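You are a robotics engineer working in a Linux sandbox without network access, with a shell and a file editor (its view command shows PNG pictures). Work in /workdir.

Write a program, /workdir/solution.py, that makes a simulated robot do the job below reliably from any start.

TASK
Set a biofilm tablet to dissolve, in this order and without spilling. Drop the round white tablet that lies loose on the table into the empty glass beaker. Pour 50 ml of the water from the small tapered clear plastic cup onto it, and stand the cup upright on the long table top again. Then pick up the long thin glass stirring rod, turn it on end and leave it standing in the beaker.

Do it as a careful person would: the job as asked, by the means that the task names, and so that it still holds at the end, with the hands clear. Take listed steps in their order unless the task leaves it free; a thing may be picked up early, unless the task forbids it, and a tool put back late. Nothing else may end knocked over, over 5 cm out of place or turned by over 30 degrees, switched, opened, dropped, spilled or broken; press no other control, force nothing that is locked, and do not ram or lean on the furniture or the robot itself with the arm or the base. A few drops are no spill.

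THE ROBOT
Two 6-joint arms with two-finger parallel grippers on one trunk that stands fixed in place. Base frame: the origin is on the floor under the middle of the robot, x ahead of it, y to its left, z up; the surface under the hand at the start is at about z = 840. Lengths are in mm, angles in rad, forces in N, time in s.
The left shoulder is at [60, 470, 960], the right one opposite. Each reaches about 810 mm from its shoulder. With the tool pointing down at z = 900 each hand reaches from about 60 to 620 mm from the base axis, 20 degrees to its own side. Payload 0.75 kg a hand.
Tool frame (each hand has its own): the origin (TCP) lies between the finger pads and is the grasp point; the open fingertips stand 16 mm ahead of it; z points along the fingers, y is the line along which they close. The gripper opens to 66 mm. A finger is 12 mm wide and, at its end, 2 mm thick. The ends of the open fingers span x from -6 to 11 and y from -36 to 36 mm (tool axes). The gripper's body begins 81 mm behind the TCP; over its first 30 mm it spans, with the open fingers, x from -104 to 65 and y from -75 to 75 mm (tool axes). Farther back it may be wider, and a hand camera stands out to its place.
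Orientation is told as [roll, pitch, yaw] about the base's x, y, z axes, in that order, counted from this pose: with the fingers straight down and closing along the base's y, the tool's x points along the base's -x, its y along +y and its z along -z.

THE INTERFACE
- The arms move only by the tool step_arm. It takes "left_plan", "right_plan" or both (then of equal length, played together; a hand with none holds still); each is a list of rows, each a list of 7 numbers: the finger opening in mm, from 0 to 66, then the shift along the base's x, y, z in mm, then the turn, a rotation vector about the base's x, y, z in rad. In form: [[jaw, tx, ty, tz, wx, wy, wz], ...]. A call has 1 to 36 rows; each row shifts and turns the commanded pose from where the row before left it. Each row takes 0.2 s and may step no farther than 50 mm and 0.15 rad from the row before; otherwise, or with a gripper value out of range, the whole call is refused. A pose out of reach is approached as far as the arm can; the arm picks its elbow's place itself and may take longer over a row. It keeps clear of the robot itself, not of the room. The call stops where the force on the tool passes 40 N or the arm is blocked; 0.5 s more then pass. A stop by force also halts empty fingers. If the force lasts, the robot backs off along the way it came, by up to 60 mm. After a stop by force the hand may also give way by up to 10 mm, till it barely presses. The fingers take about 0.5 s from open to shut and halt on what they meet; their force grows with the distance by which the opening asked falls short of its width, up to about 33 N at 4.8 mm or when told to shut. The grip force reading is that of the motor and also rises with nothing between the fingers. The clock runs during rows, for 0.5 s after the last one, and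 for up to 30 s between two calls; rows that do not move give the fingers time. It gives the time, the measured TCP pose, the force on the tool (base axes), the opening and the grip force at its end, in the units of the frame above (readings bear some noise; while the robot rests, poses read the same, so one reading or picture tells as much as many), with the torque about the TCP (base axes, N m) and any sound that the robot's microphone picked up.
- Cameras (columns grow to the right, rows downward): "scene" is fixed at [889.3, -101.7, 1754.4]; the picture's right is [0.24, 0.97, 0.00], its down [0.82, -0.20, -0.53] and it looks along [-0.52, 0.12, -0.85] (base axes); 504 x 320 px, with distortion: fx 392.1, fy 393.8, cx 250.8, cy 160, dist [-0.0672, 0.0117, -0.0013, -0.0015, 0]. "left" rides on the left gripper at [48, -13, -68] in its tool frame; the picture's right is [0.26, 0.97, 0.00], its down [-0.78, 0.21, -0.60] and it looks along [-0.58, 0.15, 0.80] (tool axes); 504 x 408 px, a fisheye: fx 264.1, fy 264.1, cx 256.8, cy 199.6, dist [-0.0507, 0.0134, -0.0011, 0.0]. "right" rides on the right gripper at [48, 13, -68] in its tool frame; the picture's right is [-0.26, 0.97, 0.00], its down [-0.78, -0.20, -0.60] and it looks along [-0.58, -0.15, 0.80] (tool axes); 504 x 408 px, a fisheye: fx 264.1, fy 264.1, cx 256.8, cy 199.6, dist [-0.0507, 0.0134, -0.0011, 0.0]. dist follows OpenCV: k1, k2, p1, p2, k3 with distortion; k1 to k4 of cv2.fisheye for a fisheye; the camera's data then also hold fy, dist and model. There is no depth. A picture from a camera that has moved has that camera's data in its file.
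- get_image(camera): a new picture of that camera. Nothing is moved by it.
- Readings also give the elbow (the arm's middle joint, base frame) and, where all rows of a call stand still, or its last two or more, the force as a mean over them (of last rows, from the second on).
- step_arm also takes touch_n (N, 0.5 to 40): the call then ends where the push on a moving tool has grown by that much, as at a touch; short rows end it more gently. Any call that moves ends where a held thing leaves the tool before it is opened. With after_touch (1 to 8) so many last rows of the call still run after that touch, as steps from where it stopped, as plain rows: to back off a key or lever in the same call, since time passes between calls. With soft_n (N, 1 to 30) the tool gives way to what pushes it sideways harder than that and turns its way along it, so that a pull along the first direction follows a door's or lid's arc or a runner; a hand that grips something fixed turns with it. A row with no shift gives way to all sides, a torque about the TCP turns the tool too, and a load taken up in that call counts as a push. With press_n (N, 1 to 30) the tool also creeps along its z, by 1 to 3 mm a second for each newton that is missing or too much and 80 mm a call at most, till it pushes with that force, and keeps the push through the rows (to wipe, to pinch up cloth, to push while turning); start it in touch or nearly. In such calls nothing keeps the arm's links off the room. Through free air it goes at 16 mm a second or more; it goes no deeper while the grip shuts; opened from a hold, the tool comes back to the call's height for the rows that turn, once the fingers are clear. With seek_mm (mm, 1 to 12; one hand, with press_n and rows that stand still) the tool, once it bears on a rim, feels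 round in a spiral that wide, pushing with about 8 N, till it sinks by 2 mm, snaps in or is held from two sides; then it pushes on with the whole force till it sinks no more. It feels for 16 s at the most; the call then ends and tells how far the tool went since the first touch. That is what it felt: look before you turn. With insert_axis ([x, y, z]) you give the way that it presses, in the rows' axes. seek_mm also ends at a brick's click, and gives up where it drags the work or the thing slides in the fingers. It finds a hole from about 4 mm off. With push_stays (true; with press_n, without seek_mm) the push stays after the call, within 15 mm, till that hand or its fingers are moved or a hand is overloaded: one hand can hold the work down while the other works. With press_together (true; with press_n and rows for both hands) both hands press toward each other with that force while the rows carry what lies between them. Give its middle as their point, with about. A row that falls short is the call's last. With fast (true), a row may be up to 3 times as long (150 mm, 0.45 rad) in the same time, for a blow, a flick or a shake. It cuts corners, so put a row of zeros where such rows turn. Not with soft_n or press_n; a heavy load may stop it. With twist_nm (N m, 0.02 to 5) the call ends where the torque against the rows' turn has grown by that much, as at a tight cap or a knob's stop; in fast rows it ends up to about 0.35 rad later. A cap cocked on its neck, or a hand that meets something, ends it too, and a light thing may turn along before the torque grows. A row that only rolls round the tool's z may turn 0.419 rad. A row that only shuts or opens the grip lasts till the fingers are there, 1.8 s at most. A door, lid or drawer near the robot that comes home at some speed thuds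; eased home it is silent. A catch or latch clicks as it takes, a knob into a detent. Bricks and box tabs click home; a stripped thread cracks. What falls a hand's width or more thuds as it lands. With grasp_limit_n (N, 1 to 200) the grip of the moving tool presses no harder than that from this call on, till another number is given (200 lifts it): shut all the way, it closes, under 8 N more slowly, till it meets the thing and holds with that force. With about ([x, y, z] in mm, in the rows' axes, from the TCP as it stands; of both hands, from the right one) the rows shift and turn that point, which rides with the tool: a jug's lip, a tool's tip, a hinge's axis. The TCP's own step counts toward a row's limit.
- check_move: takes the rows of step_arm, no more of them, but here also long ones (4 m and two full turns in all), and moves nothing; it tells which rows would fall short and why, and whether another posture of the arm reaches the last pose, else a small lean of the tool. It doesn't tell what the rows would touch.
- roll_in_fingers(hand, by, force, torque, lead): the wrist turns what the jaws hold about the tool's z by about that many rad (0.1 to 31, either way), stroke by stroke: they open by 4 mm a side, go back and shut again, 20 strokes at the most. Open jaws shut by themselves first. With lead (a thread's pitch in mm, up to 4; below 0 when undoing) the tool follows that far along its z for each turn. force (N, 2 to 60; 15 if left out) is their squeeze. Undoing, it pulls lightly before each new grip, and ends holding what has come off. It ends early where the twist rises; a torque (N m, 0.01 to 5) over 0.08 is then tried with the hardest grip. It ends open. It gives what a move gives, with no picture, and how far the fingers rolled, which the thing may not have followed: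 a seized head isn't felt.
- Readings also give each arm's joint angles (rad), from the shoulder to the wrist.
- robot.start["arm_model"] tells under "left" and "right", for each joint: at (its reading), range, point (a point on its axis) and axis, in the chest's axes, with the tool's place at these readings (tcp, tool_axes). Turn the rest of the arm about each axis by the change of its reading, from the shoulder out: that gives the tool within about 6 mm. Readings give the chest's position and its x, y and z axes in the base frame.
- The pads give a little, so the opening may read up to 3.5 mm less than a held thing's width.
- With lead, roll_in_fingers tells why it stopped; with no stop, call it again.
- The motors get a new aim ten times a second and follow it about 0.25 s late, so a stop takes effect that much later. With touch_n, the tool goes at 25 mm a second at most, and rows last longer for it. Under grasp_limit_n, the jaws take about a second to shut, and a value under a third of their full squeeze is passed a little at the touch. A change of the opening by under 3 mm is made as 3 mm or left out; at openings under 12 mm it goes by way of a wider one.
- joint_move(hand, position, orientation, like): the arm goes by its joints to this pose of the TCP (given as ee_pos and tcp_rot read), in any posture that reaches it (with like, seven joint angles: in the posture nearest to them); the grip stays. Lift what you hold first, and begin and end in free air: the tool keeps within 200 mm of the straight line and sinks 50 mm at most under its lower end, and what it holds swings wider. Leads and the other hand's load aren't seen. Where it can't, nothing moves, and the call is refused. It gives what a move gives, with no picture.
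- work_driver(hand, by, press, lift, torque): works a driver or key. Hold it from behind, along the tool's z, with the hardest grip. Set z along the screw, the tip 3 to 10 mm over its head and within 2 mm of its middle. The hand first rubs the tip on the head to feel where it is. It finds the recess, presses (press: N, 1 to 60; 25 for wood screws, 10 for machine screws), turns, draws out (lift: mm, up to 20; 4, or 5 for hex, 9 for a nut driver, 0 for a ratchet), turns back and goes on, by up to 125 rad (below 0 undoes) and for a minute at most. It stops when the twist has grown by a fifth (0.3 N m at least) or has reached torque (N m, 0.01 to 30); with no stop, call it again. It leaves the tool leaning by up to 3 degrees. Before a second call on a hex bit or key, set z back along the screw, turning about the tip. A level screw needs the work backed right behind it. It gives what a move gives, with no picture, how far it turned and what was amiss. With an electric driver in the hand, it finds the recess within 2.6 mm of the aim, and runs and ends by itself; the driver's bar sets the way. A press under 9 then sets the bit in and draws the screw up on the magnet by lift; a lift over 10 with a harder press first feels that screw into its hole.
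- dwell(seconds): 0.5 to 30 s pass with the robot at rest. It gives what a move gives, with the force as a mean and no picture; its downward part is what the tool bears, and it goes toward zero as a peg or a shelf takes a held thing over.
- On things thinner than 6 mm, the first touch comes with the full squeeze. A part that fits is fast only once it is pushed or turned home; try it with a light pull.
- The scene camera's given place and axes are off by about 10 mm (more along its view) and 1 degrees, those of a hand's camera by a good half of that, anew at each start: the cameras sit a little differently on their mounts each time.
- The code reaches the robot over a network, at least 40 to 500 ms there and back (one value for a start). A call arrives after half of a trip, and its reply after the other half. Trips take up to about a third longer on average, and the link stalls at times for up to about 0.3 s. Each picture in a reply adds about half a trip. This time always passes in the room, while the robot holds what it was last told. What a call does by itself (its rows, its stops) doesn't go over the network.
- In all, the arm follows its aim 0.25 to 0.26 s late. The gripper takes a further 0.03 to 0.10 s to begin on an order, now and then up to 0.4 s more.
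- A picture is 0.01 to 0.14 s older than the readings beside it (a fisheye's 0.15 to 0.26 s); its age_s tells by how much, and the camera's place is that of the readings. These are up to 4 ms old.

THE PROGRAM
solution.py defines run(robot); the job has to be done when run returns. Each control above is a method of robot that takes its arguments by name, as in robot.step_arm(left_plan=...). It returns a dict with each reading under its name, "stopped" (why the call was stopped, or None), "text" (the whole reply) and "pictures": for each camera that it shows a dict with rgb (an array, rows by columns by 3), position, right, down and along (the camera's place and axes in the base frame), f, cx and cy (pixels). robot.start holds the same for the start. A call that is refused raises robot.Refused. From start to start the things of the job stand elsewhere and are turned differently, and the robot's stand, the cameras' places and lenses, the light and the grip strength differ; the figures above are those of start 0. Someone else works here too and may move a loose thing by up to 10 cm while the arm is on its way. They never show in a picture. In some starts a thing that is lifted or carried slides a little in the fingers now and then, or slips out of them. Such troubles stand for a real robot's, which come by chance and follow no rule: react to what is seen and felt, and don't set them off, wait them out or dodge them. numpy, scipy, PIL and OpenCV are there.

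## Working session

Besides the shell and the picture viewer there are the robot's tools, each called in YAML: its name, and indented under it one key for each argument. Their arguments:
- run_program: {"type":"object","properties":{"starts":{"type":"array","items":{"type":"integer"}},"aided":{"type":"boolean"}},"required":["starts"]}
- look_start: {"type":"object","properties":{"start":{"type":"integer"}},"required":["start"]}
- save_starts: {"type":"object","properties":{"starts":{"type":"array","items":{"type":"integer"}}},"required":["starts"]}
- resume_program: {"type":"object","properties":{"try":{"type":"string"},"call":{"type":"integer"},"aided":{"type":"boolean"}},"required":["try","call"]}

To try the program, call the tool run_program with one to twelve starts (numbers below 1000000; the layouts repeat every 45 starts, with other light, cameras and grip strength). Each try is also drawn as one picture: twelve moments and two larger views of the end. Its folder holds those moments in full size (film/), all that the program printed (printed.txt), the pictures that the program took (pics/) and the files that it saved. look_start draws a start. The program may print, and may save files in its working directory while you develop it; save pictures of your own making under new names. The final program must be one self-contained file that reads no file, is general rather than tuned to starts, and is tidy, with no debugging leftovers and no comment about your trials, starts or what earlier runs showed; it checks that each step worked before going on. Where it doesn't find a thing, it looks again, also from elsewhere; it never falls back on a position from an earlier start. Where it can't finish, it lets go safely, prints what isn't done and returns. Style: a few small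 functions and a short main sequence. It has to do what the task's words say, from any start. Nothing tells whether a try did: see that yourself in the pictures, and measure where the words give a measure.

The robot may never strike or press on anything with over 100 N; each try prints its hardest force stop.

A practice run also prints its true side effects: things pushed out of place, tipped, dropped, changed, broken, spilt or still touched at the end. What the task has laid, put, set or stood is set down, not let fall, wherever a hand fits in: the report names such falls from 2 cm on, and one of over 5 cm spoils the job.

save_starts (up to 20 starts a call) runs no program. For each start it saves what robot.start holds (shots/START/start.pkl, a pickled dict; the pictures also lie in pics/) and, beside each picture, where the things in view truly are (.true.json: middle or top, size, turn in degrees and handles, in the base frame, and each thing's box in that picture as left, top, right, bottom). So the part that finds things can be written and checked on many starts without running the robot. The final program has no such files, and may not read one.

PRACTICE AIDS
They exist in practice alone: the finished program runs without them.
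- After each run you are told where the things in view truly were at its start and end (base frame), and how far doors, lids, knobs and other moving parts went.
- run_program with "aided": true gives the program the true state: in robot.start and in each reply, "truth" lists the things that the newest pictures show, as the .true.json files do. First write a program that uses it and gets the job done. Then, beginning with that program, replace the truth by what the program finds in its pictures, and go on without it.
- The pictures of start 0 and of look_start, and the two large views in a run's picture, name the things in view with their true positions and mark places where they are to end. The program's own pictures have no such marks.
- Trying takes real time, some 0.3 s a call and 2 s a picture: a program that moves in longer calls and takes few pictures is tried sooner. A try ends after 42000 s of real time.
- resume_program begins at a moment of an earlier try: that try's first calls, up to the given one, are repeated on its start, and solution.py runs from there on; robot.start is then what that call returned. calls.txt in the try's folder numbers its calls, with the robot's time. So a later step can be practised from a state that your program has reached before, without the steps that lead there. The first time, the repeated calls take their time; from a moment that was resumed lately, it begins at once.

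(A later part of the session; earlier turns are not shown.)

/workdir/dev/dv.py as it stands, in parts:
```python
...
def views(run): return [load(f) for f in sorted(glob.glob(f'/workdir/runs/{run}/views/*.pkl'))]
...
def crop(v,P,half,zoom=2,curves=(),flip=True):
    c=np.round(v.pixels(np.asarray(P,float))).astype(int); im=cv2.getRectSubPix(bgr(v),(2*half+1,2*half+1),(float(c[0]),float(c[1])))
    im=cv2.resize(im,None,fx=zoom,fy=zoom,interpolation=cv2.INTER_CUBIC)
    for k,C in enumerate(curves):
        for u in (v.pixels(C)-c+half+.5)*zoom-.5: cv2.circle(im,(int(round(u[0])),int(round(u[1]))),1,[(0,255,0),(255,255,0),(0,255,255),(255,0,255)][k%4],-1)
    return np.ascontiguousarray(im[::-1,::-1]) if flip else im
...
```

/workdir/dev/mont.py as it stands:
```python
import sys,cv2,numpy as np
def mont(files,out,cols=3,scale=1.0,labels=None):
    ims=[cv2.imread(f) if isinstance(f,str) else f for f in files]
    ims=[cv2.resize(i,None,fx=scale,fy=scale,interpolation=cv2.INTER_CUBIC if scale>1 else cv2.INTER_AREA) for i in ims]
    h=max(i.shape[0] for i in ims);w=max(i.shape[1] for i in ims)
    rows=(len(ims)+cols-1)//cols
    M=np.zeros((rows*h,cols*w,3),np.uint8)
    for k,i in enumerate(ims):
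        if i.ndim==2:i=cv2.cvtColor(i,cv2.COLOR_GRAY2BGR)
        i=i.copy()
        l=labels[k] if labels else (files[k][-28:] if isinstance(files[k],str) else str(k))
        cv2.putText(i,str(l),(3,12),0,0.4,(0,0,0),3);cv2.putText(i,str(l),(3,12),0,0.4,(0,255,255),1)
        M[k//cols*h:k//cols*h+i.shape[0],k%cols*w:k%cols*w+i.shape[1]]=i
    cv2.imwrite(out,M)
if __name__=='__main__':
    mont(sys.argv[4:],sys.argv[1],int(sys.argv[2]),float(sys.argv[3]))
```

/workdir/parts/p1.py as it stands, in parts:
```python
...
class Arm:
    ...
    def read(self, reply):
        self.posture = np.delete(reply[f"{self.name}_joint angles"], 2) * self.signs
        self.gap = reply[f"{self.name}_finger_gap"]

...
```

```bash
cd /workdir; cat parts/p3.py
```

```text
# ---------------------------------------------------------------- looking about

# Waist (inward), radius, height, dip and roll: at rest, and for the looks over half the table.
HOME = (5, 270, 280, 90, 0)
SURVEY = [(10, 270, 270, 90, 10), (55, 440, 250, 90, 55), (45, 560, 220, 70, 20),
          (20, 450, 260, 85, -40), (38, 420, 190, 55, -55), (30, 380, 180, 50, 60)]
# Heights at which the hand clears the standing things, and a rod that stands in the beaker.
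TRAVEL, ALOFT = 170.0, 340.0
# Distance short of a thing, height, dip and roll from which the hand looks at it, best first.
LOOKOUTS = [(back, TRAVEL, dip, 0) for back, dip in
            [(20, 75), (40, 62), (60, 52), (80, 45), (130, 42), (180, 40), (240, 40)]]
OVERHEAD = [(back, ALOFT, 35 - back / 12, 160) for back in range(30, 300, 40)]
MATCH, MOVED = 0.48, 12.0


def stance(arm, waist, radius, height, dip, roll):
    return from_polar([arm.side * waist * DEG, radius, height + TABLE_Z - SHOULDER_Z, 0, dip * DEG,
                       arm.side * roll * DEG])


def raised(posture, height):
    """The posture with the TCP at least that high over the table."""
    polar = to_polar(posture)
    polar[2] = max(polar[2], height + TABLE_Z - SHOULDER_Z)
    return from_polar(polar)


def shifted(posture, out, up):
    return from_polar(to_polar(posture) + [0, out, up, 0, 0, 0])


def go_home(arm):
    home = stance(arm, *HOME)
    if abs(arm.aim - home).max() > 1e-6:
        arm.go(raised(arm.posture, TRAVEL), home)
        arm.jump(home)


def find(views, thing, area=WORK_AREA):
    """A round thing's foot, or the rod's two ends, and the score of the match."""
    if thing is ROD:
        return find_rod(views, area)
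    return max((find_round(view, thing, area) for view in views), key=lambda match: match[1])


def middle(place):
    return np.atleast_2d(place).mean(0)


def note(arm, thing, place):
    """Remember a place; the other arm keeps its own reckoning of it while that agrees."""
    arm.places[thing] = place
    if norm(middle(arm.other.places.get(thing, np.zeros(3))) - middle(place)) > 30:
        arm.other.places[thing] = place


def forget(arm, thing):
    del arm.places[thing], arm.other.places[thing]


def survey(arms, *things, height=TRAVEL):
    """Where one of the things has no known place, look over the table for all that lack one."""
    if all(thing in arms[0].places for thing in things):
        return
    for arm in arms:
        go_home(arm.other)
        for look in SURVEY:
            arm.go(raised(stance(arm, *look), height))
            arm.look()
        go_home(arm)
    for thing in {TABLET, BEAKER, CUP, ROD} - set(arms[0].places):
        matches = [(*find(arm.views[-len(SURVEY):], thing), arm) for arm in arms]
        for place, score, arm in sorted(matches, key=lambda match: match[1]):
            if score > MATCH:
                note(arm, thing, place)
    for thing in set(things) - set(arms[0].places):
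        raise Trouble(f"the {thing.name} is nowhere to be seen")


def spot(arm, thing):
    """How far the newest picture shows a thing off its last place; endless if it is not seen."""
    last = middle(arm.places[thing])
    place, score = find(arm.views[-1:], thing, around(last, 240 if thing is ROD else 125))
    off = norm(middle(place) - last)
    if score > MATCH:
        note(arm, thing, place)
    return off if score > MATCH or (score > MATCH / 2 and off < MOVED) else np.inf


def first(postures):
    return next((posture for posture in postures if posture is not None), None)


def lookout(arm, place, aside, lookouts):
    out = arm.outward(place)
    return first(arm.solve(place - back * out + aside * np.cross(Z, out) + height * Z,
                           dip * DEG, arm.side * roll * DEG) for back, height, dip, roll in lookouts)


def locate(arm, thing, asides=(0, 0, 90, -90), lookouts=LOOKOUTS):
    """Go and see exactly where a thing is; if it is not found from any side, forget its place."""
    go_home(arm.other)
    for aside in asides:
        arm.go(lookout(arm, arm.places[thing], aside, lookouts))
        arm.look()
        if spot(arm, thing) < 30:
            return
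    forget(arm, thing)
    raise Trouble(f"the {thing.name} is gone from its place")


def nearest(arms, thing):
    return min(arms, key=lambda arm: norm(arm.places[thing] - arm.shoulder))


# ---------------------------------------------------------------- taking and bringing

# What a hand holds, where it belongs, the opening it was gripped at, and the postures it came by.
Load = namedtuple("Load", "thing place gap trail")


def gripper_balls(arm, gap):
    """Balls that cover the gripper: x, y, z in the tool frame, and radius."""
    finger = np.array([[2, 2, 8, 6], [3, 5, -8, 9], [5, 8, -26, 14], [8, 9, -50, 20]]) + [0, gap / 2, 0, 0]
    rail = [[0, y, -97, 24] for y in (-55, -28, 0, 28, 55)]
    body = [[*arm.mount[0] - 5 * Z, 20], [42, 0, -98, 26], [-75, 0, -135, 38], [-30, 0, -140, 42], [0, 0, -200, 42]]
    return np.r_[finger, finger * [1, -1, 1, 1], rail, body]


def clearance(arm, postures, gap, things):
    """The least room, up to 20 mm, that the gripper leaves to the table and to standing things."""
    if any(posture is None for posture in postures):
        return -np.inf
    balls = gripper_balls(arm, gap)
    centres = np.array([arm.to_room(balls[:, :3], posture) for posture in postures])
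    room = [np.where(balls[:, 2] < -40, centres[..., 2] - TABLE_Z, np.inf)]
    for thing in set(things) & set(arm.places):
        way = centres - arm.places[thing]
        beyond = [norm(way[..., :2], axis=-1) - thing.top - 2, way[..., 2] - thing.height - 2]
        room.append(norm(np.maximum(beyond, 0), axis=0))
    return min((np.array(room) - balls[:, 3]).min(), 20)


def choose(arms, options, *things):
    """Pick the best arm, let it see where the things are, and pick its best way anew."""
    def best(candidates):
        ways = [(worth, arm, way) for arm in candidates for worth, way in options(arm)]
        if not ways:
            raise Trouble("no way to the beaker is within reach and free")
        return max(ways, key=lambda way: way[0])[1:]

    arm, _ = best(arms)
    for thing in things:
        locate(arm, thing)
    return best([arm])


def close_in(arm, thing, jaw, aim, heights):
    """Come down to a thing by stations, aiming anew from a picture at each; give the pictures."""
    arm.grip(jaw)
    arm.go(raised(aim(heights[0]), TRAVEL))
    for height in heights:
        arm.go(aim(height), speed=80)
        arm.look()
        off = spot(arm, thing)
        if off == np.inf:
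            forget(arm, thing)
        neighbours = {BEAKER, CUP} & set(arm.places) - {thing}
        if off > MOVED or any(MOVED < spot(arm, other) < np.inf for other in neighbours):
            raise Trouble(f"things are not where they were around the {thing.name}")
    return arm.views[-len(heights):]


def take(arm, thing, posture, width, force):
    """Grip the thing at this posture and lift it."""
    arm.go(posture, speed=50)
    arm.go(posture, speed=40)
    arm.grip(0, force)
    if abs(arm.gap - width) > 4.5:
        raise Trouble(f"the fingers missed the {thing.name}")
    arm.load = Load(thing, arm.places[thing], arm.gap, [posture])
    forget(arm, thing)
    carry(arm, raised(posture, TRAVEL), 70)


def holds(arm):
    return arm.load is not None and arm.gap > arm.load.gap / 2


def carry(arm, posture, speed):
    arm.go(posture, speed=speed)
    if not holds(arm):
        raise Trouble(f"the {arm.load.thing.name} has slipped out of the fingers")
    arm.load.trail.append(posture)


def bring(arm, aims, speed, lookouts=LOOKOUTS):
    """Look past the load at the beaker, carry it over it and ease it down to its goal.

    If the beaker's rim does not show there, back off and look whether it has been moved."""
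    for again in (False, True, True):
        before = arm.places[BEAKER]
        locate(arm, BEAKER, arm.side * np.array([95, 95, -70]), lookouts)
        arm.load.trail.append(arm.posture)
        above, goal = aims()
        carry(arm, above, speed)
        arm.go(goal, speed=45)
        arm.settle(goal)
        arm.look()
        place = arm.places[BEAKER]
        if fit_rim(arm.views[-1], BEAKER, place)[1] > 0.33 or (again and norm(place - before) < MOVED):
            return
        carry(arm, above, 45)
    raise Trouble("the beaker does not stay in its place")


def let_go(arm, jaw=OPEN):
    arm.grip(jaw)
    arm.load = None


def put_back(arm):
    """Take the load back along its trail and set it down gently."""
    thing, place, _, (down, *trail) = arm.load
    if trail:
        arm.go(*trail[::-1], speed=100)
    arm.go(shifted(down, 0, 15), speed=70)
    arm.go(down, speed=25)
    arm.settle(down)
    let_go(arm, min(arm.gap + 25, OPEN))
    note(arm, thing, place)


def withdraw(arm):
    """Put back what the hand still holds, open it and go home."""
    if holds(arm):
        put_back(arm)
    if arm.jaw == 0:
        let_go(arm, min(arm.gap + 25, OPEN))
    go_home(arm)
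    if arm.jaw < OPEN:
        arm.grip(OPEN)


# ---------------------------------------------------------------- the tablet

TIPS = np.array([1.5, 0, 8.0])
TABLET_GRIP = 14.0


def tips_over(arm, thing, height, dip, roll=0.0):
    return arm.solve(arm.places[thing] + height * Z, dip, roll, TIPS)


def tablet_options(arm):
    """Dips and rolls with which the arm takes the tablet and reaches the beaker, and their worth."""
    leans = [(90, roll) for roll in range(-90, 91, 30)] + [(dip, 0) for dip in range(80, 25, -5)]
    for dip, roll in np.array(leans) * DEG:
        postures = [tips_over(arm, TABLET, height, dip, roll) for height in (TABLET_GRIP, 150)]
        room = clearance(arm, [*postures, tips_over(arm, BEAKER, 150, dip)], OPEN, (BEAKER, CUP))
        if room > 2:
            yield room + 3 * dip - abs(roll) / 2, (dip, roll)


def tablet_in_beaker(arm):
    """Whether something white lies on the beaker's floor."""
    locate(arm, BEAKER)
    view, face = arm.views[-1], arm.places[BEAKER] + lattice(*[range(-16, 17, 2)] * 2, [TABLET.height])
    return np.mean((view.at(view.pale, face) > 0.75) & (view.at(view.light[..., 0], face) > -0.45)) > 0.35


def drop_tablet(arms):
    """True if the tablet lies in the beaker; else make one try at it."""
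    survey(arms, BEAKER)
    if tablet_in_beaker(nearest(arms, BEAKER)):
        return True
    survey(arms, TABLET)
    arm, (dip, roll) = choose(arms, tablet_options, BEAKER, TABLET)
    close_in(arm, TABLET, OPEN, lambda height: tips_over(arm, TABLET, height, dip, roll), (90, 45))
    take(arm, TABLET, tips_over(arm, TABLET, TABLET_GRIP, dip, roll), 2 * TABLET.top + 1, 20)
    bring(arm, lambda: [tips_over(arm, BEAKER, BEAKER.height + over, dip) for over in (42, 11)], 70)
    let_go(arm, 58)


# ---------------------------------------------------------------- the water

PADS = np.array([1.5, 0, 3.0])
CUP_GRIP, POUR_HEIGHT = 44.0, 150.0
# Dip at the grip and dip at the pour, best first; the lower ones reach farther.
POUR_DIPS = np.array([(40, 40), (35, 35), (45, 45), (30, 30), (26, 26), (26, 14)]) * DEG
# What stays in the cup after a brisk pour, beyond what its shape would keep.
CLINGING_ML = 10.0
LEVEL = np.array([1, 1, 1, 1, 1, 0])


def tilt_keeping(ml):
    return brentq(lambda tilt: ml_below(CUP_LIP, tilt) - np.clip(ml, 4, 130), 0, 90 * DEG)


def up_in_tool(dip, roll=0.0):
    return np.array([-np.cos(dip) * np.cos(roll), np.cos(dip) * np.sin(roll), -np.sin(dip)])


def beside_cup(arm, place, dip, lift=0.0):
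    """The posture for gripping a cup at this place, or one that much higher and farther back."""
    return arm.solve(place - min(lift * 1.25, 70) * arm.outward(place) + (CUP_GRIP + lift) * Z, dip, 0, PADS)


def roll_for(arm, tilt, grip_dip, dip):
    """The wrist roll that tips the held cup so far."""
    cosine = (np.cos(tilt) - np.sin(dip) * np.sin(grip_dip)) / (np.cos(dip) * np.cos(grip_dip))
    return -arm.side * np.arccos(np.clip(cosine, -1, 1))


def pour_posture(arm, tilt, grip_dip, dip):
    """The posture that tips the held cup so far, its lip a little short of the beaker's middle."""
    roll = roll_for(arm, tilt, grip_dip, dip)
    axis, up = up_in_tool(grip_dip), up_in_tool(dip, roll)
    lip = PADS + (CUP_LIP - CUP_GRIP) * axis + cup_bore(CUP_LIP) * unit(axis * (up @ axis) - up)
    aim = lip + 12 * unit(axis - up * (up @ axis))
    return arm.solve(arm.places[BEAKER] + POUR_HEIGHT * Z, dip, roll, aim - up * (up @ (aim - PADS)))


def cup_room(arm, place, dip):
    return clearance(arm, [beside_cup(arm, place, dip, lift) for lift in (0, 20, 40, 70)], OPEN, [BEAKER])


def pour_options(arm, place=None):
    """Dips with which the arm takes the cup and pours from it, and their worth."""
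    for rank, (grip_dip, dip) in enumerate(POUR_DIPS):
        room = cup_room(arm, arm.places[CUP] if place is None else place, grip_dip)
        if room > 3 and pour_posture(arm, 70 * DEG, grip_dip, dip) is not None:
            yield min(room, 10) - rank, (grip_dip, dip)


def gauge_cup(arm, dip):
    """Come up to the cup, ready to grip it, and tell how many millilitres it holds."""
    views = close_in(arm, CUP, OPEN, lambda lift: beside_cup(arm, arm.places[CUP], dip, lift), (70, 40))
    return water_in_cup([level_scores(view, fit_rim(view, CUP, arm.places[CUP])[0]) for view in views])


def take_cup(arm, dip):
    take(arm, CUP, beside_cup(arm, arm.places[CUP], dip), 2 * cup_bore(CUP_GRIP), 10)


def leave_cup(arm, dip):
    put_back(arm)
    arm.go(beside_cup(arm, arm.places[CUP], dip, 70), speed=70)


def is_bare(arm, place):
    """Whether the table is free all round a place."""
    rod = np.linspace(*arm.places.get(ROD, np.zeros((2, 3))), 25)
    patch = table_mosaic(arm.views[:len(SURVEY)], place + lattice(*[range(-50, 51, 2)] * 2, [0]).reshape(51, 51, 3))
    return (norm(rod - place, axis=1).min() > 70 and norm(arm.places[BEAKER] - place) > 130
            and patch[..., 1].all() and cv2.blur(patch[..., 0], (7, 7)).max() < 0.3)


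def hand_cup_over(arms):
    """Stand the cup where the arm that reaches the beaker can take it."""
    giver, spots = nearest(arms, CUP), lattice(range(300, 541, 40), range(-160, 161, 40), [TABLE_Z])
    locate(giver, BEAKER)
    locate(giver, CUP)
    for place, dip in product(sorted(spots, key=lambda spot: norm(spot - [400, 0, TABLE_Z])), POUR_DIPS[:5, 0]):
        if (is_bare(giver, place) and min(cup_room(giver, at, dip) for at in (giver.places[CUP], place)) > 3
                and any(pour_options(giver.other, place))):
            gauge_cup(giver, dip)
            take_cup(giver, dip)
            down = beside_cup(giver, place, dip)
            giver.load = giver.load._replace(place=place, trail=[down, raised(down, TRAVEL)])
            return leave_cup(giver, dip)
    raise Trouble("the cup cannot be brought to the beaker")


def tip_cup(arm, dips, content, keep):
    """Pour briskly, so that no water runs down the cup's wall, by rolling the wrist alone."""
    ready, peak = tilt_keeping(content) - 12 * DEG, tilt_keeping(keep - CLINGING_ML)
    swing = (1 - LEVEL) * (roll_for(arm, peak, *dips) - roll_for(arm, ready, *dips))

    def poised():
        posture = pour_posture(arm, peak, *dips)
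        return (None, None) if posture is None else (posture * LEVEL, posture - swing)

    bring(arm, poised, 70, LOOKOUTS[3:])
    strokes = np.linspace(0, 1, max(3, int(abs(swing[5]) / 0.4) + 1) + 1)
    arm.send(arm.aim + np.outer(np.r_[strokes[1:], np.ones(7), strokes[-2::-1]], swing))
    del arm.load.trail[2:-1]


def pour_water(arms, gauged):
    """True if the cup stands and holds a dose less than at first; else make one try at it."""
    survey(arms, BEAKER, CUP)
    if not any(way for arm in arms for way in pour_options(arm)):
        return hand_cup_over(arms)
    arm, dips = choose(arms, pour_options, BEAKER, CUP)
    gauged.append(gauge_cup(arm, dips[0]))
    keep = max(gauged[0] - DOSE_ML, 0)
    if gauged[-1] < keep + 4:
        print(f"Poured {gauged[0] - gauged[-1]:.0f} ml.")
        return True
    take_cup(arm, dips[0])
    tip_cup(arm, dips, gauged[-1], keep)
    leave_cup(arm, dips[0])


# ---------------------------------------------------------------- the rod

PINCH = np.array([6.5, 0, 16.0])
ROD_JAW = 32.0
# Toward which side the rod's foot lies, how far from it the grip is, and how the fingers lean
# toward the foot and across the rod.
RodGrip = namedtuple("RodGrip", "toward reach pitch tilt")


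def over_rod(arm, grip, height):
    top, foot = sorted(arm.places[ROD], key=lambda end: end @ grip.toward)
    way = unit(foot - top)
    place, out = foot - grip.reach * way, arm.outward(middle(arm.places[ROD]))
    axes = turn(way * grip.tilt) @ turn(np.cross(way, Z) * grip.pitch) @ np.c_[-way, np.cross(Z, way), -Z]
    roll = np.arctan2(np.cross(way, out)[2], way @ out)
    return arm.solve(place + height * Z, np.arccos(axes[:, 2] @ out), roll, PINCH, axes)


def rod_on_end(arm, grip, dip, roll):
    """Postures with the rod's foot above the beaker, and on the tablet with the rod near the rim."""
    up = np.array([np.cos(grip.pitch), 0, -np.sin(grip.pitch)])
    foot = PINCH + ROD.top * up_in_tool(90 * DEG - grip.pitch) - grip.reach * up
    above = arm.solve(arm.places[BEAKER] + 125 * Z, dip, roll, foot)
    if above is None:
        return None, None
    lean = arm.tool_pose(above)[1] @ up * [1, 1, 0]
    return above, arm.solve(arm.places[BEAKER] + 22 * Z + 22 * unit(lean) - 74 * lean, dip, roll, foot)


def rod_options(arm):
    """Ways to take the rod and to hold it on end in the beaker, and their worth."""
    along = unit(np.diff(arm.places[ROD], axis=0)[0])
    for grip in product((along, -along), (185, 160), np.array([12, 0, 25, 35]) * DEG, np.array([0, 15, -15]) * DEG):
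        grip = RodGrip(*grip)
        postures = [over_rod(arm, grip, height) for height in (0, 40, 130)]
        room = clearance(arm, postures, ROD_JAW, (BEAKER, CUP))
        if room > 3:
            awkward = abs(np.r_[grip.pitch - 12 * DEG, grip.tilt, grip.reach - 185, postures[0][3]]) @ [10, 25, 0.1, 4]
            for lean, roll in np.array(list(product((0, 8, 16), (172, -172, 168, -168, 163)))) * DEG:
                hold = (grip, grip.pitch - lean, arm.side * roll)
                least = min(room, clearance(arm, rod_on_end(arm, *hold), OPEN, (BEAKER, CUP)))
                if least > 3:
                    yield least - awkward - 20 * np.hypot(lean, np.pi - abs(roll)), hold
                    break


def leaning_rod_score(views, place):
    """How clearly some straight hazy line rises out of the beaker in all of the pictures."""
    angle, lean = lattice(range(0, 360, 2), range(0, 46, 2)).T[..., None] * DEG
    up = heading(angle) * np.sin(lean)[..., None] + Z * np.cos(lean)[..., None]
    points = place + 29 * heading(angle) + BEAKER.height * Z + up * np.arange(15, 140, 5.0)[:, None]
    total = seen = 0
    for view in views:
        across = 8 * unit(np.cross(up, view.place - points))
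        sides = np.maximum(view.at(view.haze, points + across), view.at(view.haze, points - across))
        bare = (sides < 0.17) * view.at(view.clear, points)
        total += (np.clip((view.at(view.haze, points) - sides) / 0.05, -1, 1) * bare).sum(1)
        seen += bare.sum(1)
    return (total / (seen + 10)).max()


def rod_in_beaker(arm):
    for aside in (-50, 50):
        locate(arm, BEAKER, (aside, aside, 0), OVERHEAD)
    return leaning_rod_score(arm.views[-2:], arm.places[BEAKER]) > -1


def stand_rod(arms):
    """True if the rod stands in the beaker; else make one try at it."""
    survey(arms, BEAKER, height=ALOFT)
    if ROD not in arms[0].places and rod_in_beaker(nearest(arms, BEAKER)):
        return True
    survey(arms, ROD, height=ALOFT)
    arm, hold = choose(arms, rod_options, BEAKER)
    close_in(arm, ROD, ROD_JAW, lambda height: over_rod(arm, hold[0], height), (130, 65))
    take(arm, ROD, over_rod(arm, hold[0], -3), 2 * ROD.top - 1, 25)
    bring(arm, lambda: rod_on_end(arm, *hold), 140)
    let_go(arm)
    arm.look()
    arm.go(shifted(arm.posture, -45, 10), speed=60)
    arm.look()
    arm.go(raised(shifted(arm.posture, -45, 0), ALOFT), raised(shifted(arm.posture, -220, 0), ALOFT), speed=100)


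# ---------------------------------------------------------------- the job

def attempt(step, arms):
    """Try a step once; however that goes, end with empty hands at rest."""
    done = False
    for action in (partial(step, arms), *(partial(withdraw, arm) for arm in arms)):
        try:
            done = action() or done
        except (Trouble, arms[0].robot.Refused) as trouble:
            print(f"Trouble: {trouble}.")
    return done


def run(robot):
    arms = left, right = Arm(robot, "left"), Arm(robot, "right")
    left.other, right.other = right, left
    for arm in arms:
        arm.jump(stance(arm, *HOME))
    steps = {"drop the tablet into the beaker": drop_tablet,
             "pour 50 ml of water and stand the cup back": partial(pour_water, gauged=[]),
             "stand the rod in the beaker": stand_rod}
    for number, step in enumerate(steps.values()):
        if not any(attempt(step, arms) for _ in range(6)):
            print("Not done: " + "; ".join(list(steps)[number:]) + ".")
            return
    print("Done.")
```

```bash
cd /workdir; cat dev/hook.py; cat dev/dv.py; cat dev/build.sh; cat dev/none.py; cat dev/feas.py
```

```text
# DEV HOOK
import pickle as _pk, sys as _sys, os as _os
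np.set_printoptions(suppress=True,precision=1,linewidth=200)
_look=Arm.look; _read=Arm.read; _n=[0]; _T=[0.0]; TRUTH={}
_LOG=open('log.txt','a') if _os.path.basename(_os.getcwd())!='workdir' else open(_os.devnull,'w')
def _log(*a): print('%6.1f'%_T[0],*a,file=_LOG,flush=True)
def _note(reply):
    for t in reply.get('truth',[]) or []:
        TRUTH[t['name'].split()[-1]]=t
def _read2(self,reply):
    _read(self,reply); _T[0]=reply['time_s']; self.force=np.array(reply[self.name+'_wrist_force'])
    odd=[l for l in reply.get('text','').split('\n') if l and not l.startswith(('time_s','left_','right_','chest','left joints allow','right joints allow'))]
    if _T[0] and (reply.get('stopped') or odd): _log('   !!',self.name,odd or reply.get('stopped'),self.posture/DEG,self.force)
class _Spy:
    def __init__(s,r): s.r=r
    def get_image(s,**k):
        g=s.r.get_image(**k); _note(g); s.pic=g['pictures'][k['camera']]; return g
def _look2(self,*a,**k):
    r=self.robot; spy=self.robot=_Spy(r); nf=len(self.fixes); nv=len(self.views)
    try: _look(self,*a,**k)
    finally: self.robot=r
    if len(self.views)==nv: _log('NO VIEW'); return
    v=self.views[-1]
    f=_sys._getframe(1); tag=[]
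    while f and len(tag)<4: tag.append(f.f_code.co_name); f=f.f_back
    pic=dict(spy.pic); pic['rgb']=cv2.imencode('.png',np.asarray(pic['rgb']))[1]
    _os.makedirs('views',exist_ok=True); v.n=_n[0]
    if len(self.fixes)==nf: _log('   nofix',v.n,tag[:2],v.place[2].round())
    _pk.dump(dict(pic=pic,place=v.place,axes=v.axes,tool=self.tool_pose(),hand=self.name,gap=self.gap,posture=self.posture,aim=self.aim,tag=tag,t=_T[0],truth=dict(TRUTH),fixed=len(self.fixes)>nf,drift=self.drift,errors=self.errors,mount=self.mount,seam_x=self.seam_x,places={k.name:p for k,p in self.places.items()}),open('views/%03d.pkl'%_n[0],'wb')); _n[0]+=1
Arm.look=_look2; Arm.read=_read2
def _wrap(name,show):
    f=globals()[name]
    def g(*a,**k):
        r=f(*a,**k); s=show(r,*a,**k)
        if s: _log(name,*s)
        return r
    globals()[name]=g
_wrap('find',lambda r,V,t,area=None:None if r[1]<MATCH and _sys._getframe(3).f_code.co_name=='<genexpr>' else (V[-1].n,t.name,middle(r[0])[:2],'%.2f'%r[1],'' if area is None else middle(r[0])[:2]-area.mean(0),_sys._getframe(2).f_code.co_name if area is None else _sys._getframe(3).f_code.co_name))
def _deg(w): return [_deg(x) for x in w] if isinstance(w,tuple) else np.round(w if np.ndim(w) or abs(w)>10 else w/DEG,1).tolist()
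_wrap('choose',lambda r,arms,o,*t:(o.__name__,r[0].name,_deg(r[1])))
_wrap('water_in_cup',lambda r,sc:('%.1f'%r,[(round(float(ml_below(LEVELS[ndimage.gaussian_filter1d(s,3).argmax()])),1),round(float(s.max()),2)) for s in sc]))
_wrap('fit_rim',lambda r,v,s,p:(v.n,s.name,r[0]-p,'%.2f'%r[1]))
_wrap('tablet_in_beaker',lambda r,a:(r,))
_wrap('leaning_rod_score',lambda r,V,P:('%.2f'%r,))
_wrap('rod_in_beaker',lambda r,a:(r,))
_wrap('tip_cup',lambda r,a,d,h,k:('holds %.1f keep %.1f peak %.1f'%(h,k,tilt_keeping(k-CLINGING_ML)/DEG),))
_grip=Arm.grip
def _grip2(self,jaw,force=200):
    _grip(self,jaw,force)
    if jaw==0: _log('grip',self.name,self.gap,self.force,'tcp',self.tool_pose()[0])
Arm.grip=_grip2
_ti=Trouble.__init__
def _tinit(s,*a): _ti(s,*a); _log('TROUBLE',*a)
Trouble.__init__=_tinit
def _save(name,arms,**extra):
    st=[{k:v for k,v in a.__dict__.items() if k not in('robot','other','places','views')} for a in arms]
    pl=[{k.name:v for k,v in a.places.items()} for a in arms]
    _pk.dump((st,pl,extra),open(name+'.pkl','wb')); _log('saved',name)
def _load(path,robot):
    st,pl,extra=_pk.load(open(path,'rb')); arms=[]
    for s,p in zip(st,pl):
        a=Arm.__new__(Arm); a.__dict__.update(s); a.robot=robot; a.views=[]
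        a.places={{'cup':CUP,'beaker':BEAKER,'tablet':TABLET,'rod':ROD}[k]:v for k,v in p.items()}; arms.append(a)
    arms[0].other,arms[1].other=arms[1],arms[0]
    return arms,extra
import sys,os,glob,pickle,time
sys.path[:0]=['/workdir/dev']
from mont import mont
for _f in ('p1','p2','p3'):
    if os.path.exists(f'/workdir/parts/{_f}.py'): exec(compile(open(f'/workdir/parts/{_f}.py').read(),f'/workdir/parts/{_f}.py','exec'))
np.set_printoptions(suppress=True,precision=1,linewidth=200)
def load(f):
    d=pickle.load(open(f,'rb')); d['pic']['rgb']=cv2.imdecode(d['pic']['rgb'],1); v=View(d['pic']); v.place,v.axes=d['place'],d['axes']; v.d=d; v.f=f; v.hand=d['hand']; v.tag=d['tag']
    v.T={k:np.array(t['centre']) for k,t in d['truth'].items() if 'centre' in t}; return v
def views(run): return [load(f) for f in sorted(glob.glob(f'/workdir/runs/{run}/views/*.pkl'))]
def runs(pat): return sorted(os.path.basename(p) for p in glob.glob(f'/workdir/runs/{pat}'))
def bgr(v): return np.ascontiguousarray(v.rgb[...,::-1].astype(np.uint8))
def crop(v,P,half,zoom=2,curves=(),flip=True):
    c=np.round(v.pixels(np.asarray(P,float))).astype(int); im=cv2.getRectSubPix(bgr(v),(2*half+1,2*half+1),(float(c[0]),float(c[1])))
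    im=cv2.resize(im,None,fx=zoom,fy=zoom,interpolation=cv2.INTER_CUBIC)
    for k,C in enumerate(curves):
        for u in (v.pixels(C)-c+half+.5)*zoom-.5: cv2.circle(im,(int(round(u[0])),int(round(u[1]))),1,[(0,255,0),(255,255,0),(0,255,255),(255,0,255)][k%4],-1)
    return np.ascontiguousarray(im[::-1,::-1]) if flip else im
def plot(x,ys,title='',lo=-.6,hi=1,w=460,h=200):
    im=np.full((h,w,3),255,np.uint8); x=np.asarray(x); px=(x-x[0])/(x[-1]-x[0])*(w-1)
    cv2.line(im,(0,int((hi)/(hi-lo)*h)),(w,int(hi/(hi-lo)*h)),(200,200,200))
    for y,c in zip(ys,[(255,0,0),(0,128,255),(0,0,0),(0,160,0),(200,0,200)]): cv2.polylines(im,[np.c_[px,(hi-np.asarray(y))/(hi-lo)*h].astype(np.int32)],False,c)
    cv2.putText(im,title,(3,h-6),0,.42,(0,0,160)); cv2.rectangle(im,(0,0),(w-1,h-1),(0,0,0)); return im
cd /workdir; cat parts/p1.py parts/p2.py parts/p3.py dev/hook.py $1 > solution.py; python3 -c "import solution"

exec(open('/workdir/dev/dv.py').read())
class R: start=pickle.load(open('/workdir/shots/0/start.pkl','rb'))
L=pickle.load(open('/workdir/dev/layouts.pkl','rb'))
def mk(l):
    arms=[Arm(R,n) for n in('left','right')]
    for a in arms:
        s=a.side; a.mount=(np.array([48,12.5*s,-68.3]),np.array([[-0.2574*s,-0.7748,-0.5774],[0.9663,-0.2071*s,-0.1529*s],[-0.0011*s,-0.5973,0.8020]]))
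        for t in(TABLET,BEAKER,CUP): a.places[t]=on_table(l[t.name]['centre'])
        a.places[ROD]=on_table(l['rod']['centre'])+np.outer([-125,125],heading(np.array(l['rod']['yaw']*DEG)))
    arms[0].other,arms[1].other=arms[1],arms[0]; return arms
def _deg(w): return [_deg(x) for x in w] if isinstance(w,tuple) else np.round(w if np.ndim(w) or abs(w)>10 else w/DEG,1).tolist()
def best(arms,opt):
    W=[(w,a,way) for a in arms for w,way in opt(a)]
    if not W: return 'NONE'
    w,a,way=max(W,key=lambda x:x[0]); return '%s %4.1f %s n%d'%(a.name[0],w,_deg((*way[0][1:],*way[1:]) if opt is rod_options else way),len(W))
if __name__=='__main__':
  for k in sorted(L):
    arms=mk(L[k]); t=time.time()
    print(k,'|',' | '.join('%-34s'%best(arms,o) for o in(rod_options,)),'%.1f'%(time.time()-t))
```

```bash
cd /workdir; cut -c1-170 runs/026_start24/log.txt; echo; cut -c1-170 runs/026_start9/log.txt
```

```text
  85.4 find 5 rod [ 444.2 -133.4] 0.98  survey
  85.4 find 11 rod [ 444.1 -132.9] 0.99  survey
  85.4 find 5 beaker [502.2  77.5] 0.76  survey
  85.4 find 11 beaker [501.1  78.7] 0.63  survey
  85.4 find 5 tablet [383.2  70.2] 0.78  survey
  85.4 find 11 tablet [381.8  69.7] 0.78  survey
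  85.4 find 5 cup [511.7 196. ] 1.01  survey
  85.4 find 11 cup [510.3 195.4] 0.75  survey
 102.8 find 12 beaker [502.1  76.8] 0.64 [-0.1 -0.7] locate
 102.8 tablet_in_beaker False
 105.9 find 13 beaker [502.3  76.7] 0.48 [ 0.2 -0.1] locate
 109.6 find 14 tablet [383.1  69.2] 0.79 [-0.1 -1. ] locate
 109.6 choose tablet_options left [70.0, 0.0]
 117.7 find 15 tablet [383.   67.9] 0.79 [-0.1 -1.3] close_in
 121.3 find 16 tablet [382.9  68. ] 0.78 [-0.1  0.1] close_in
 129.7 grip left 47.9 [-3.9  2.7  5.6] tcp [381.4  69.5 860.7]
 136.4 find 17 beaker [502.   76.4] 0.78 [-0.1 -0.4] locate
 150.5 fit_rim 18 beaker [ 0.6 -1.  -1.6] 0.55
 154.3    !! left ['heard: thud'] [-40.8  38.6  54.1   0.9  71.3   2.7] [-2.8  3.  -1.9]
 169.4 find 19 beaker [501.9  75.7] 0.59 [-0.1 -0.7] locate
 169.4 tablet_in_beaker True
 182.8 find 20 beaker [501.8  75.9] 0.50 [-0.1  0.2] locate
 186.6 find 21 cup [511.9 197.3] 1.04 [0.2 1.3] locate
 186.6 choose pour_options left [40.0, 40.0]
 195.7 find 22 cup [512.1 197.2] 0.88 [ 0.2 -0.1] close_in
 199.1 find 23 cup [510.8 197.1] 0.53 [-1.3 -0.1] close_in
 199.1 fit_rim 22 cup [ 1.6 -0.2 -0.2] 0.77
 199.1 fit_rim 23 cup [ 1.  -0.4 -0.2] 0.64
 199.1 water_in_cup 74.0 [(74.2, 0.66), (73.5, 0.96)]
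 208.8 grip left 53.5 [ 6.5 -4.8 -2.8] tcp [511.6 198.  889.1]
 216.2 find 24 beaker [502.8  76.9] 0.58 [1. 1.] locate
 236.3 fit_rim 25 beaker [-1.4 -3.6 -0.6] 0.61
 240.8 tip_cup holds 74.0 keep 24.0 peak 71.2
 274.2 find 26 beaker [501.6  76.5] 0.69 [-1.2 -0.4] locate
 278.0 find 27 cup [511.  197.2] 0.99 [0.2 0.1] locate
 278.0 choose pour_options left [40.0, 40.0]
 287.2 find 28 cup [512.  197.6] 0.87 [1.  0.4] close_in
 290.5 find 29 cup [510.8 198. ] 0.55 [-1.2  0.4] close_in
 290.5 fit_rim 28 cup [ 0.2 -0.2  0.2] 0.76
 290.5 fit_rim 29 cup [ 0.6 -0.4 -0.2] 0.66
 290.5 water_in_cup 23.8 [(24.0, 0.77), (23.6, 0.83)]
 306.0 find 30 beaker [501.3  78.6] 0.69 [ 0.2 -0.1] locate
 306.0 choose rod_options right [[[0.9, 0.4, 0.0], 185, 12.0, 0.0], 12.0, -172.0]
 315.7 find 31 rod [ 445.2 -133. ] 0.96 [ 1.1 -0.1] close_in
 320.0 find 32 rod [ 446.  -132.5] 0.97 [0.8 0.4] close_in
 329.8 grip right 0.0 [-1.  -1.1  5.2] tcp [ 393.7 -155.3  854. ]
 329.8 TROUBLE the fingers missed the rod
 349.1 find 33 beaker [500.9  79.4] 0.78 [-0.4  0.8] locate
 349.1 choose rod_options right [[[0.9, 0.4, 0.0], 185, 12.0, 0.0], 12.0, -172.0]
 358.8 find 34 rod [461. -41.] 0.73 [15.1 91.5] close_in
 358.8 TROUBLE things are not where they were around the rod
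 376.2 find 35 beaker [500.5  78.7] 0.71 [-0.4 -0.7] locate
 376.2 choose rod_options right [[[0.9, 0.4, 0.0], 185, 12.0, 0.0], 12.0, -172.0]
 385.6 find 36 rod [460.3 -41.9] 0.95 [-0.7 -0.9] close_in
 389.9 find 37 rod [459.2 -41.8] 0.97 [-1.1  0.1] close_in
 399.7 grip right 5.9 [2.7 3.8 9.1] tcp [406.2 -64.1 854.5]
 407.9 find 38 beaker [501.   78.9] 0.54 [0.5 0.2] locate
 424.2 fit_rim 39 beaker [ 0.4 -4.2  1.8] 0.79
 460.5 find 42 beaker [514.4  85.7] 0.08 [12.8  9.2] locate
 463.5 find 43 beaker [515.   84.7] 0.09 [13.4  8.2] locate
 466.7 find 44 beaker [503.2  80.3] 0.14 [1.6 3.8] locate
 466.7 TROUBLE the beaker is gone from its place
 559.8 find 50 tablet [509.8  71.9] 0.38  survey
 559.8 find 56 tablet [503.6  67.7] 0.48  survey
 559.8 find 50 beaker [501.6  77.5] 0.65  survey
 559.8 find 56 beaker [500.2  74.7] 0.66  survey
 559.8 find 50 rod [ 413.5 -253. ] 0.48  survey
 559.8 find 56 rod [324.3 309. ] 0.61  survey
 575.3 find 57 beaker [501.8  75.7] 0.76 [ 0.2 -1.8] locate
 575.3 choose rod_options left [[[0.0, 1.0, 0.0], 185, 12.0, 0.0], 12.0, -172.0]
 590.5 find 58 rod [260.2 697.7] 0.30 [-64.1 388.7] close_in
 590.5 TROUBLE things are not where they were around the rod
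 615.5 find 59 beaker [514.4  85.4] 0.08 [12.6  9.7] locate
 618.6 find 60 beaker [514.6  84.2] 0.08 [12.8  8.5] locate
 621.9 find 61 beaker [503.1  80.6] 0.15 [1.3 4.9] locate
 621.9 TROUBLE the beaker is gone from its place

  75.8 find 5 tablet [496.  167.4] 0.78  survey
  75.8 find 11 tablet [491.  173.8] 0.72  survey
  75.8 find 5 rod [ 433.1 -167.4] 0.94  survey
  75.8 find 11 rod [ 423.4 -166.1] 0.97  survey
  75.8 find 5 beaker [526.9  41.1] 0.74  survey
  75.8 find 11 beaker [521.8  48.7] 0.70  survey
  75.8 find 5 cup [472.2 299.6] 0.84  survey
  75.8 find 11 cup [466.1 298.4] 0.31  survey
  92.7 find 12 beaker [526.8  40.7] 0.67 [-0.1 -0.4] locate
  92.7 tablet_in_beaker False
  95.2 find 13 beaker [526.7  40.3] 0.66 [-0.1 -0.4] locate
  98.5 find 14 tablet [495.9 168.7] 0.77 [-0.1  1.3] locate
  98.5 choose tablet_options left [60.0, 0.0]
 105.9 find 15 tablet [496.1 169.5] 0.59 [0.2 0.8] close_in
 108.7 find 16 tablet [495.4 169.6] 0.79 [-0.7  0.1] close_in
 115.9 grip left 48.6 [-1.3  1.   5.9] tcp [491.9 171.7 859.8]
 122.9 find 17 beaker [619.   24.5] 0.39 [ 92.3 -15.8] locate
 125.2 find 18 beaker [618.7  24.5] 0.39 [ 92.  -15.8] locate
 128.5 find 19 beaker [649.5 -81.2] 0.07 [ 122.8 -121.5] locate
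 128.5 TROUBLE the beaker is gone from its place
 217.4 find 25 beaker [617.9  24.6] 0.62  survey
 217.4 find 31 beaker [612.5  33. ] 0.49  survey
 226.2 find 32 beaker [618.1  25. ] 0.50 [0.2 0.4] locate
 226.2 tablet_in_beaker False
 226.2 TROUBLE no way to the beaker is within reach and free
 239.6 find 33 beaker [618.  24.] 0.52 [-0.1 -1. ] locate
 239.6 tablet_in_beaker False
 239.6 TROUBLE no way to the beaker is within reach and free
 252.9 find 34 beaker [618.2  24.4] 0.55 [0.2 0.4] locate
 252.9 tablet_in_beaker False
 252.9 TROUBLE no way to the beaker is within reach and free
 266.3 find 35 beaker [618.1  24. ] 0.53 [-0.1 -0.4] locate
 266.3 tablet_in_beaker False
 266.3 TROUBLE no way to the beaker is within reach and free
 279.6 find 36 beaker [618.3  23.6] 0.54 [ 0.2 -0.4] locate
 279.6 tablet_in_beaker False
 279.6 TROUBLE no way to the beaker is within reach and free
```

```bash
cd /workdir; cut -c1-150 runs/026_start28/log.txt; ls runs/026_start28 runs/026_start28/film
```

```text
  70.9 find 5 tablet [398.9 124.8] 0.78  survey
  70.9 find 11 tablet [394.1 122.1] 0.78  survey
  70.9 find 5 beaker [505.8  66.9] 0.87  survey
  70.9 find 11 beaker [500.5  64.3] 0.73  survey
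  70.9 find 5 rod [ 378.1 -105.8] 0.98  survey
  70.9 find 11 rod [ 375.6 -110.7] 0.98  survey
  70.9 find 5 cup [458.  250.3] 0.95  survey
  70.9 find 11 cup [453.5 242.4] 0.72  survey
  87.9 find 12 beaker [505.7  66.5] 0.73 [-0.1 -0.4] locate
  87.9 tablet_in_beaker False
  90.0 find 13 beaker [505.9  66.9] 0.78 [0.2 0.4] locate
  92.8 find 14 tablet [398.8 125.8] 0.79 [-0.1  1. ] locate
  92.8 choose tablet_options left [70.0, 0.0]
  99.2 find 15 tablet [399.  124.3] 0.79 [ 0.2 -1.5] close_in
  99.2 find 15 cup [457.9 245.1] 0.64 [-0.1 -5.2] <genexpr>
 101.7 find 16 tablet [398.  122.7] 0.78 [-1.  -1.6] close_in
 107.9 grip left 48.6 [  9.5 -10.2   0.1] tcp [397.  123.6 862.3]
 114.2 find 17 beaker [505.8  66.8] 0.62 [-0.1 -0.1] locate
 125.5 fit_rim 18 beaker [ 0.6 -0.4 -1.2] 0.55
 127.5    !! left ['heard: thud'] [-40.6  38.4  53.2  -4.2  69.1  -6.9] [ 9.4 -7.8 -1.9]
 141.0 find 19 beaker [505.4  67.5] 0.76 [-0.4  0.7] locate
 141.0 tablet_in_beaker True
 152.5 find 20 beaker [505.6  67.4] 0.72 [ 0.2 -0.1] locate
 155.7 find 21 cup [458.1 248.9] 1.03 [0.2 3.8] locate
 155.7 choose pour_options left [40.0, 40.0]
 163.2 find 22 cup [456.8 247.4] 0.82 [-1.3 -1.5] close_in
 165.7 find 23 cup [456.1 244.5] 0.65 [-0.7 -2.9] close_in
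 165.7 fit_rim 22 cup [ 3.2  2.2 -1. ] 0.86
 165.7 fit_rim 23 cup [ 2.8 -0.8 -0.8] 0.72
 165.7 water_in_cup 75.7 [(75.9, 0.88), (75.3, 0.97)]
 173.0 grip left 53.9 [ 2.5 -0.4 -1.7] tcp [456.  244.3 889.7]
 179.8 find 24 beaker [506.6  66.2] 0.56 [ 1.  -1.2] locate
 193.8 fit_rim 25 beaker [-1.6 -0.8  0.2] 0.70
 197.3 tip_cup holds 75.7 keep 25.7 peak 70.2
 228.2 find 26 beaker [518.3  56.9] 0.86 [11.7 -9.3] locate
 231.4 find 27 cup [458.8 246.9] 1.02 [2.7 2.4] locate
 231.4 choose pour_options left [40.0, 40.0]
 238.8 find 28 cup [458.1 245.1] 0.92 [-0.7 -1.8] close_in
 241.3 find 29 cup [456.8 242.5] 0.66 [-1.3 -2.6] close_in
 241.3 fit_rim 28 cup [ 3.6  1.8 -1. ] 0.86
 241.3 fit_rim 29 cup [ 2.8 -1.  -0.8] 0.74
 241.3 water_in_cup 25.7 [(25.2, 0.75), (26.3, 0.88)]
 254.6 find 30 beaker [516.6  43.2] 0.52 [ 16.1 -21.1] locate
 254.6 choose rod_options right [[[-0.9, 0.4, 0.0], 185, 12.0, 0.0], 12.0, 172.0]
 266.0 find 31 rod [ 374.  -111.7] 0.94 [-1.6 -1. ] close_in
 266.0 find 31 beaker [523.2  37.5] 0.51 [ 6.6 -5.7] <genexpr>
 269.2 find 32 rod [ 371.2 -110.4] 0.96 [-2.8  1.3] close_in
 276.6 grip right 5.9 [-10.9 -10.7   4.7] tcp [ 422.3 -136.8  854.4]
 288.0 find 33 beaker [529.8  29. ] 0.62 [ 6.6 -8.5] locate
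 306.0 fit_rim 34 beaker [ 2.2 -3.8 -4. ] 0.37
 338.1 find 37 beaker [534.7  33.1] 0.40 [4.9 4.1] locate
 340.7 find 38 beaker [533.9  34.5] 0.13 [4.1 5.5] locate
 342.7 find 39 beaker [533.9  35.3] 0.14 [4.1 6.3] locate
 344.9 find 40 beaker [537.2  34.2] 0.18 [7.4 5.2] locate
 344.9 TROUBLE the beaker is gone from its place
 423.2 find 46 tablet [531.3  33.3] 0.38  survey
 423.2 find 52 tablet [523.9  23.5] 0.35  survey
 423.2 find 46 beaker [536.1  30.8] 0.65  survey
 423.2 find 52 beaker [531.3  24.3] 0.74  survey
 423.2 find 46 rod [ 488.1 -239. ] 0.51  survey
 423.2 find 52 rod [408.5 219. ] 0.65  survey
 438.7 find 53 beaker [536.6  27.3] 0.70 [ 0.5 -3.5] locate
 438.7 choose rod_options left [[[0.0, 1.0, 0.0], 185, 12.0, 0.0], 12.0, 172.0]
 450.3 find 54 rod [590.6 335.9] 0.38 [182.1 116.9] close_in
 450.3 TROUBLE things are not where they were around the rod
 473.4 find 55 beaker [534.5  33.9] 0.31 [-2.1  6.6] locate
 476.1 find 56 beaker [534.9  33.3] 0.15 [-1.7  6. ] locate
 478.1 find 57 beaker [535.4  34.1] 0.14 [-1.2  6.8] locate
 480.3 find 58 beaker [534.   33.6] 0.24 [-2.6  6.3] locate
 480.3 TROUBLE the beaker is gone from its place
 558.7 find 64 tablet [531.6  32.4] 0.38  survey
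 558.7 find 70 tablet [531.1  24.6] 0.31  survey
 558.7 find 64 beaker [535.8  31.1] 0.66  survey
 558.7 find 70 beaker [531.3  24. ] 0.70  survey
 558.7 find 64 rod [588. 221.] 0.49  survey
 558.7 find 70 rod [408.5 205. ] 0.63  survey
 573.3 find 71 beaker [536.5  27.9] 0.74 [ 0.7 -3.2] locate
 573.3 choose rod_options left [[[0.0, 1.0, 0.0], 185, 12.0, 0.0], 12.0, 172.0]
 584.9 find 72 rod [590.3 334.9] 0.38 [181.8 129.9] close_in
 584.9 TROUBLE things are not where they were around the rod
 607.8 find 73 beaker [534.2  32.2] 0.34 [-2.3  4.3] locate
 610.4 find 74 beaker [534.7  35.6] 0.17 [-1.8  7.7] locate
 612.4 find 75 beaker [535.5  35. ] 0.13 [-1.   7.1] locate
 614.6 find 76 beaker [536.8  34. ] 0.24 [0.3 6.1] locate
 614.6 TROUBLE the beaker is gone from its place
runs/026_start28:
calls.txt
film
film.png
log.txt
pics
printed.txt
solution.py
views

runs/026_start28/film:
00_0s.png
01_31s.png
02_65s.png
03_95s.png
04_122s.png
05_161s.png
06_209s.png
07_269s.png
08_341s.png
09_407s.png
10_519s.png
11_627s.png
```

```bash
cd /workdir; rm -f v/*.png; cat dev/mont.py; python3 - <<'E'
exec(open('/workdir/dev/dv.py').read())
V=views('026_start28')
ims=[]
for i in (19,20,24,25,26,30,33,34,35,36,37,53):
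    v=V[i]; P=v.d['places'].get('beaker')
    im=crop(v,P+40*Z,80,2); cv2.putText(im,'%d t%.0f %s'%(i,v.d['t'],v.hand),(3,14),0,.5,(0,255,255)); ims.append(im)
cv2.imwrite('v/a.png',np.vstack([np.hstack(ims[i:i+4]) for i in (0,4,8)]))
E
```

```text
import sys,cv2,numpy as np
def mont(files,out,cols=3,scale=1.0,labels=None):
    ims=[cv2.imread(f) if isinstance(f,str) else f for f in files]
    ims=[cv2.resize(i,None,fx=scale,fy=scale,interpolation=cv2.INTER_CUBIC if scale>1 else cv2.INTER_AREA) for i in ims]
    h=max(i.shape[0] for i in ims);w=max(i.shape[1] for i in ims)
    rows=(len(ims)+cols-1)//cols
    M=np.zeros((rows*h,cols*w,3),np.uint8)
    for k,i in enumerate(ims):
        if i.ndim==2:i=cv2.cvtColor(i,cv2.COLOR_GRAY2BGR)
        i=i.copy()
        l=labels[k] if labels else (files[k][-28:] if isinstance(files[k],str) else str(k))
        cv2.putText(i,str(l),(3,12),0,0.4,(0,0,0),3);cv2.putText(i,str(l),(3,12),0,0.4,(0,255,255),1)
        M[k//cols*h:k//cols*h+i.shape[0],k%cols*w:k%cols*w+i.shape[1]]=i
    cv2.imwrite(out,M)
if __name__=='__main__':
    mont(sys.argv[4:],sys.argv[1],int(sys.argv[2]),float(sys.argv[3]))
```

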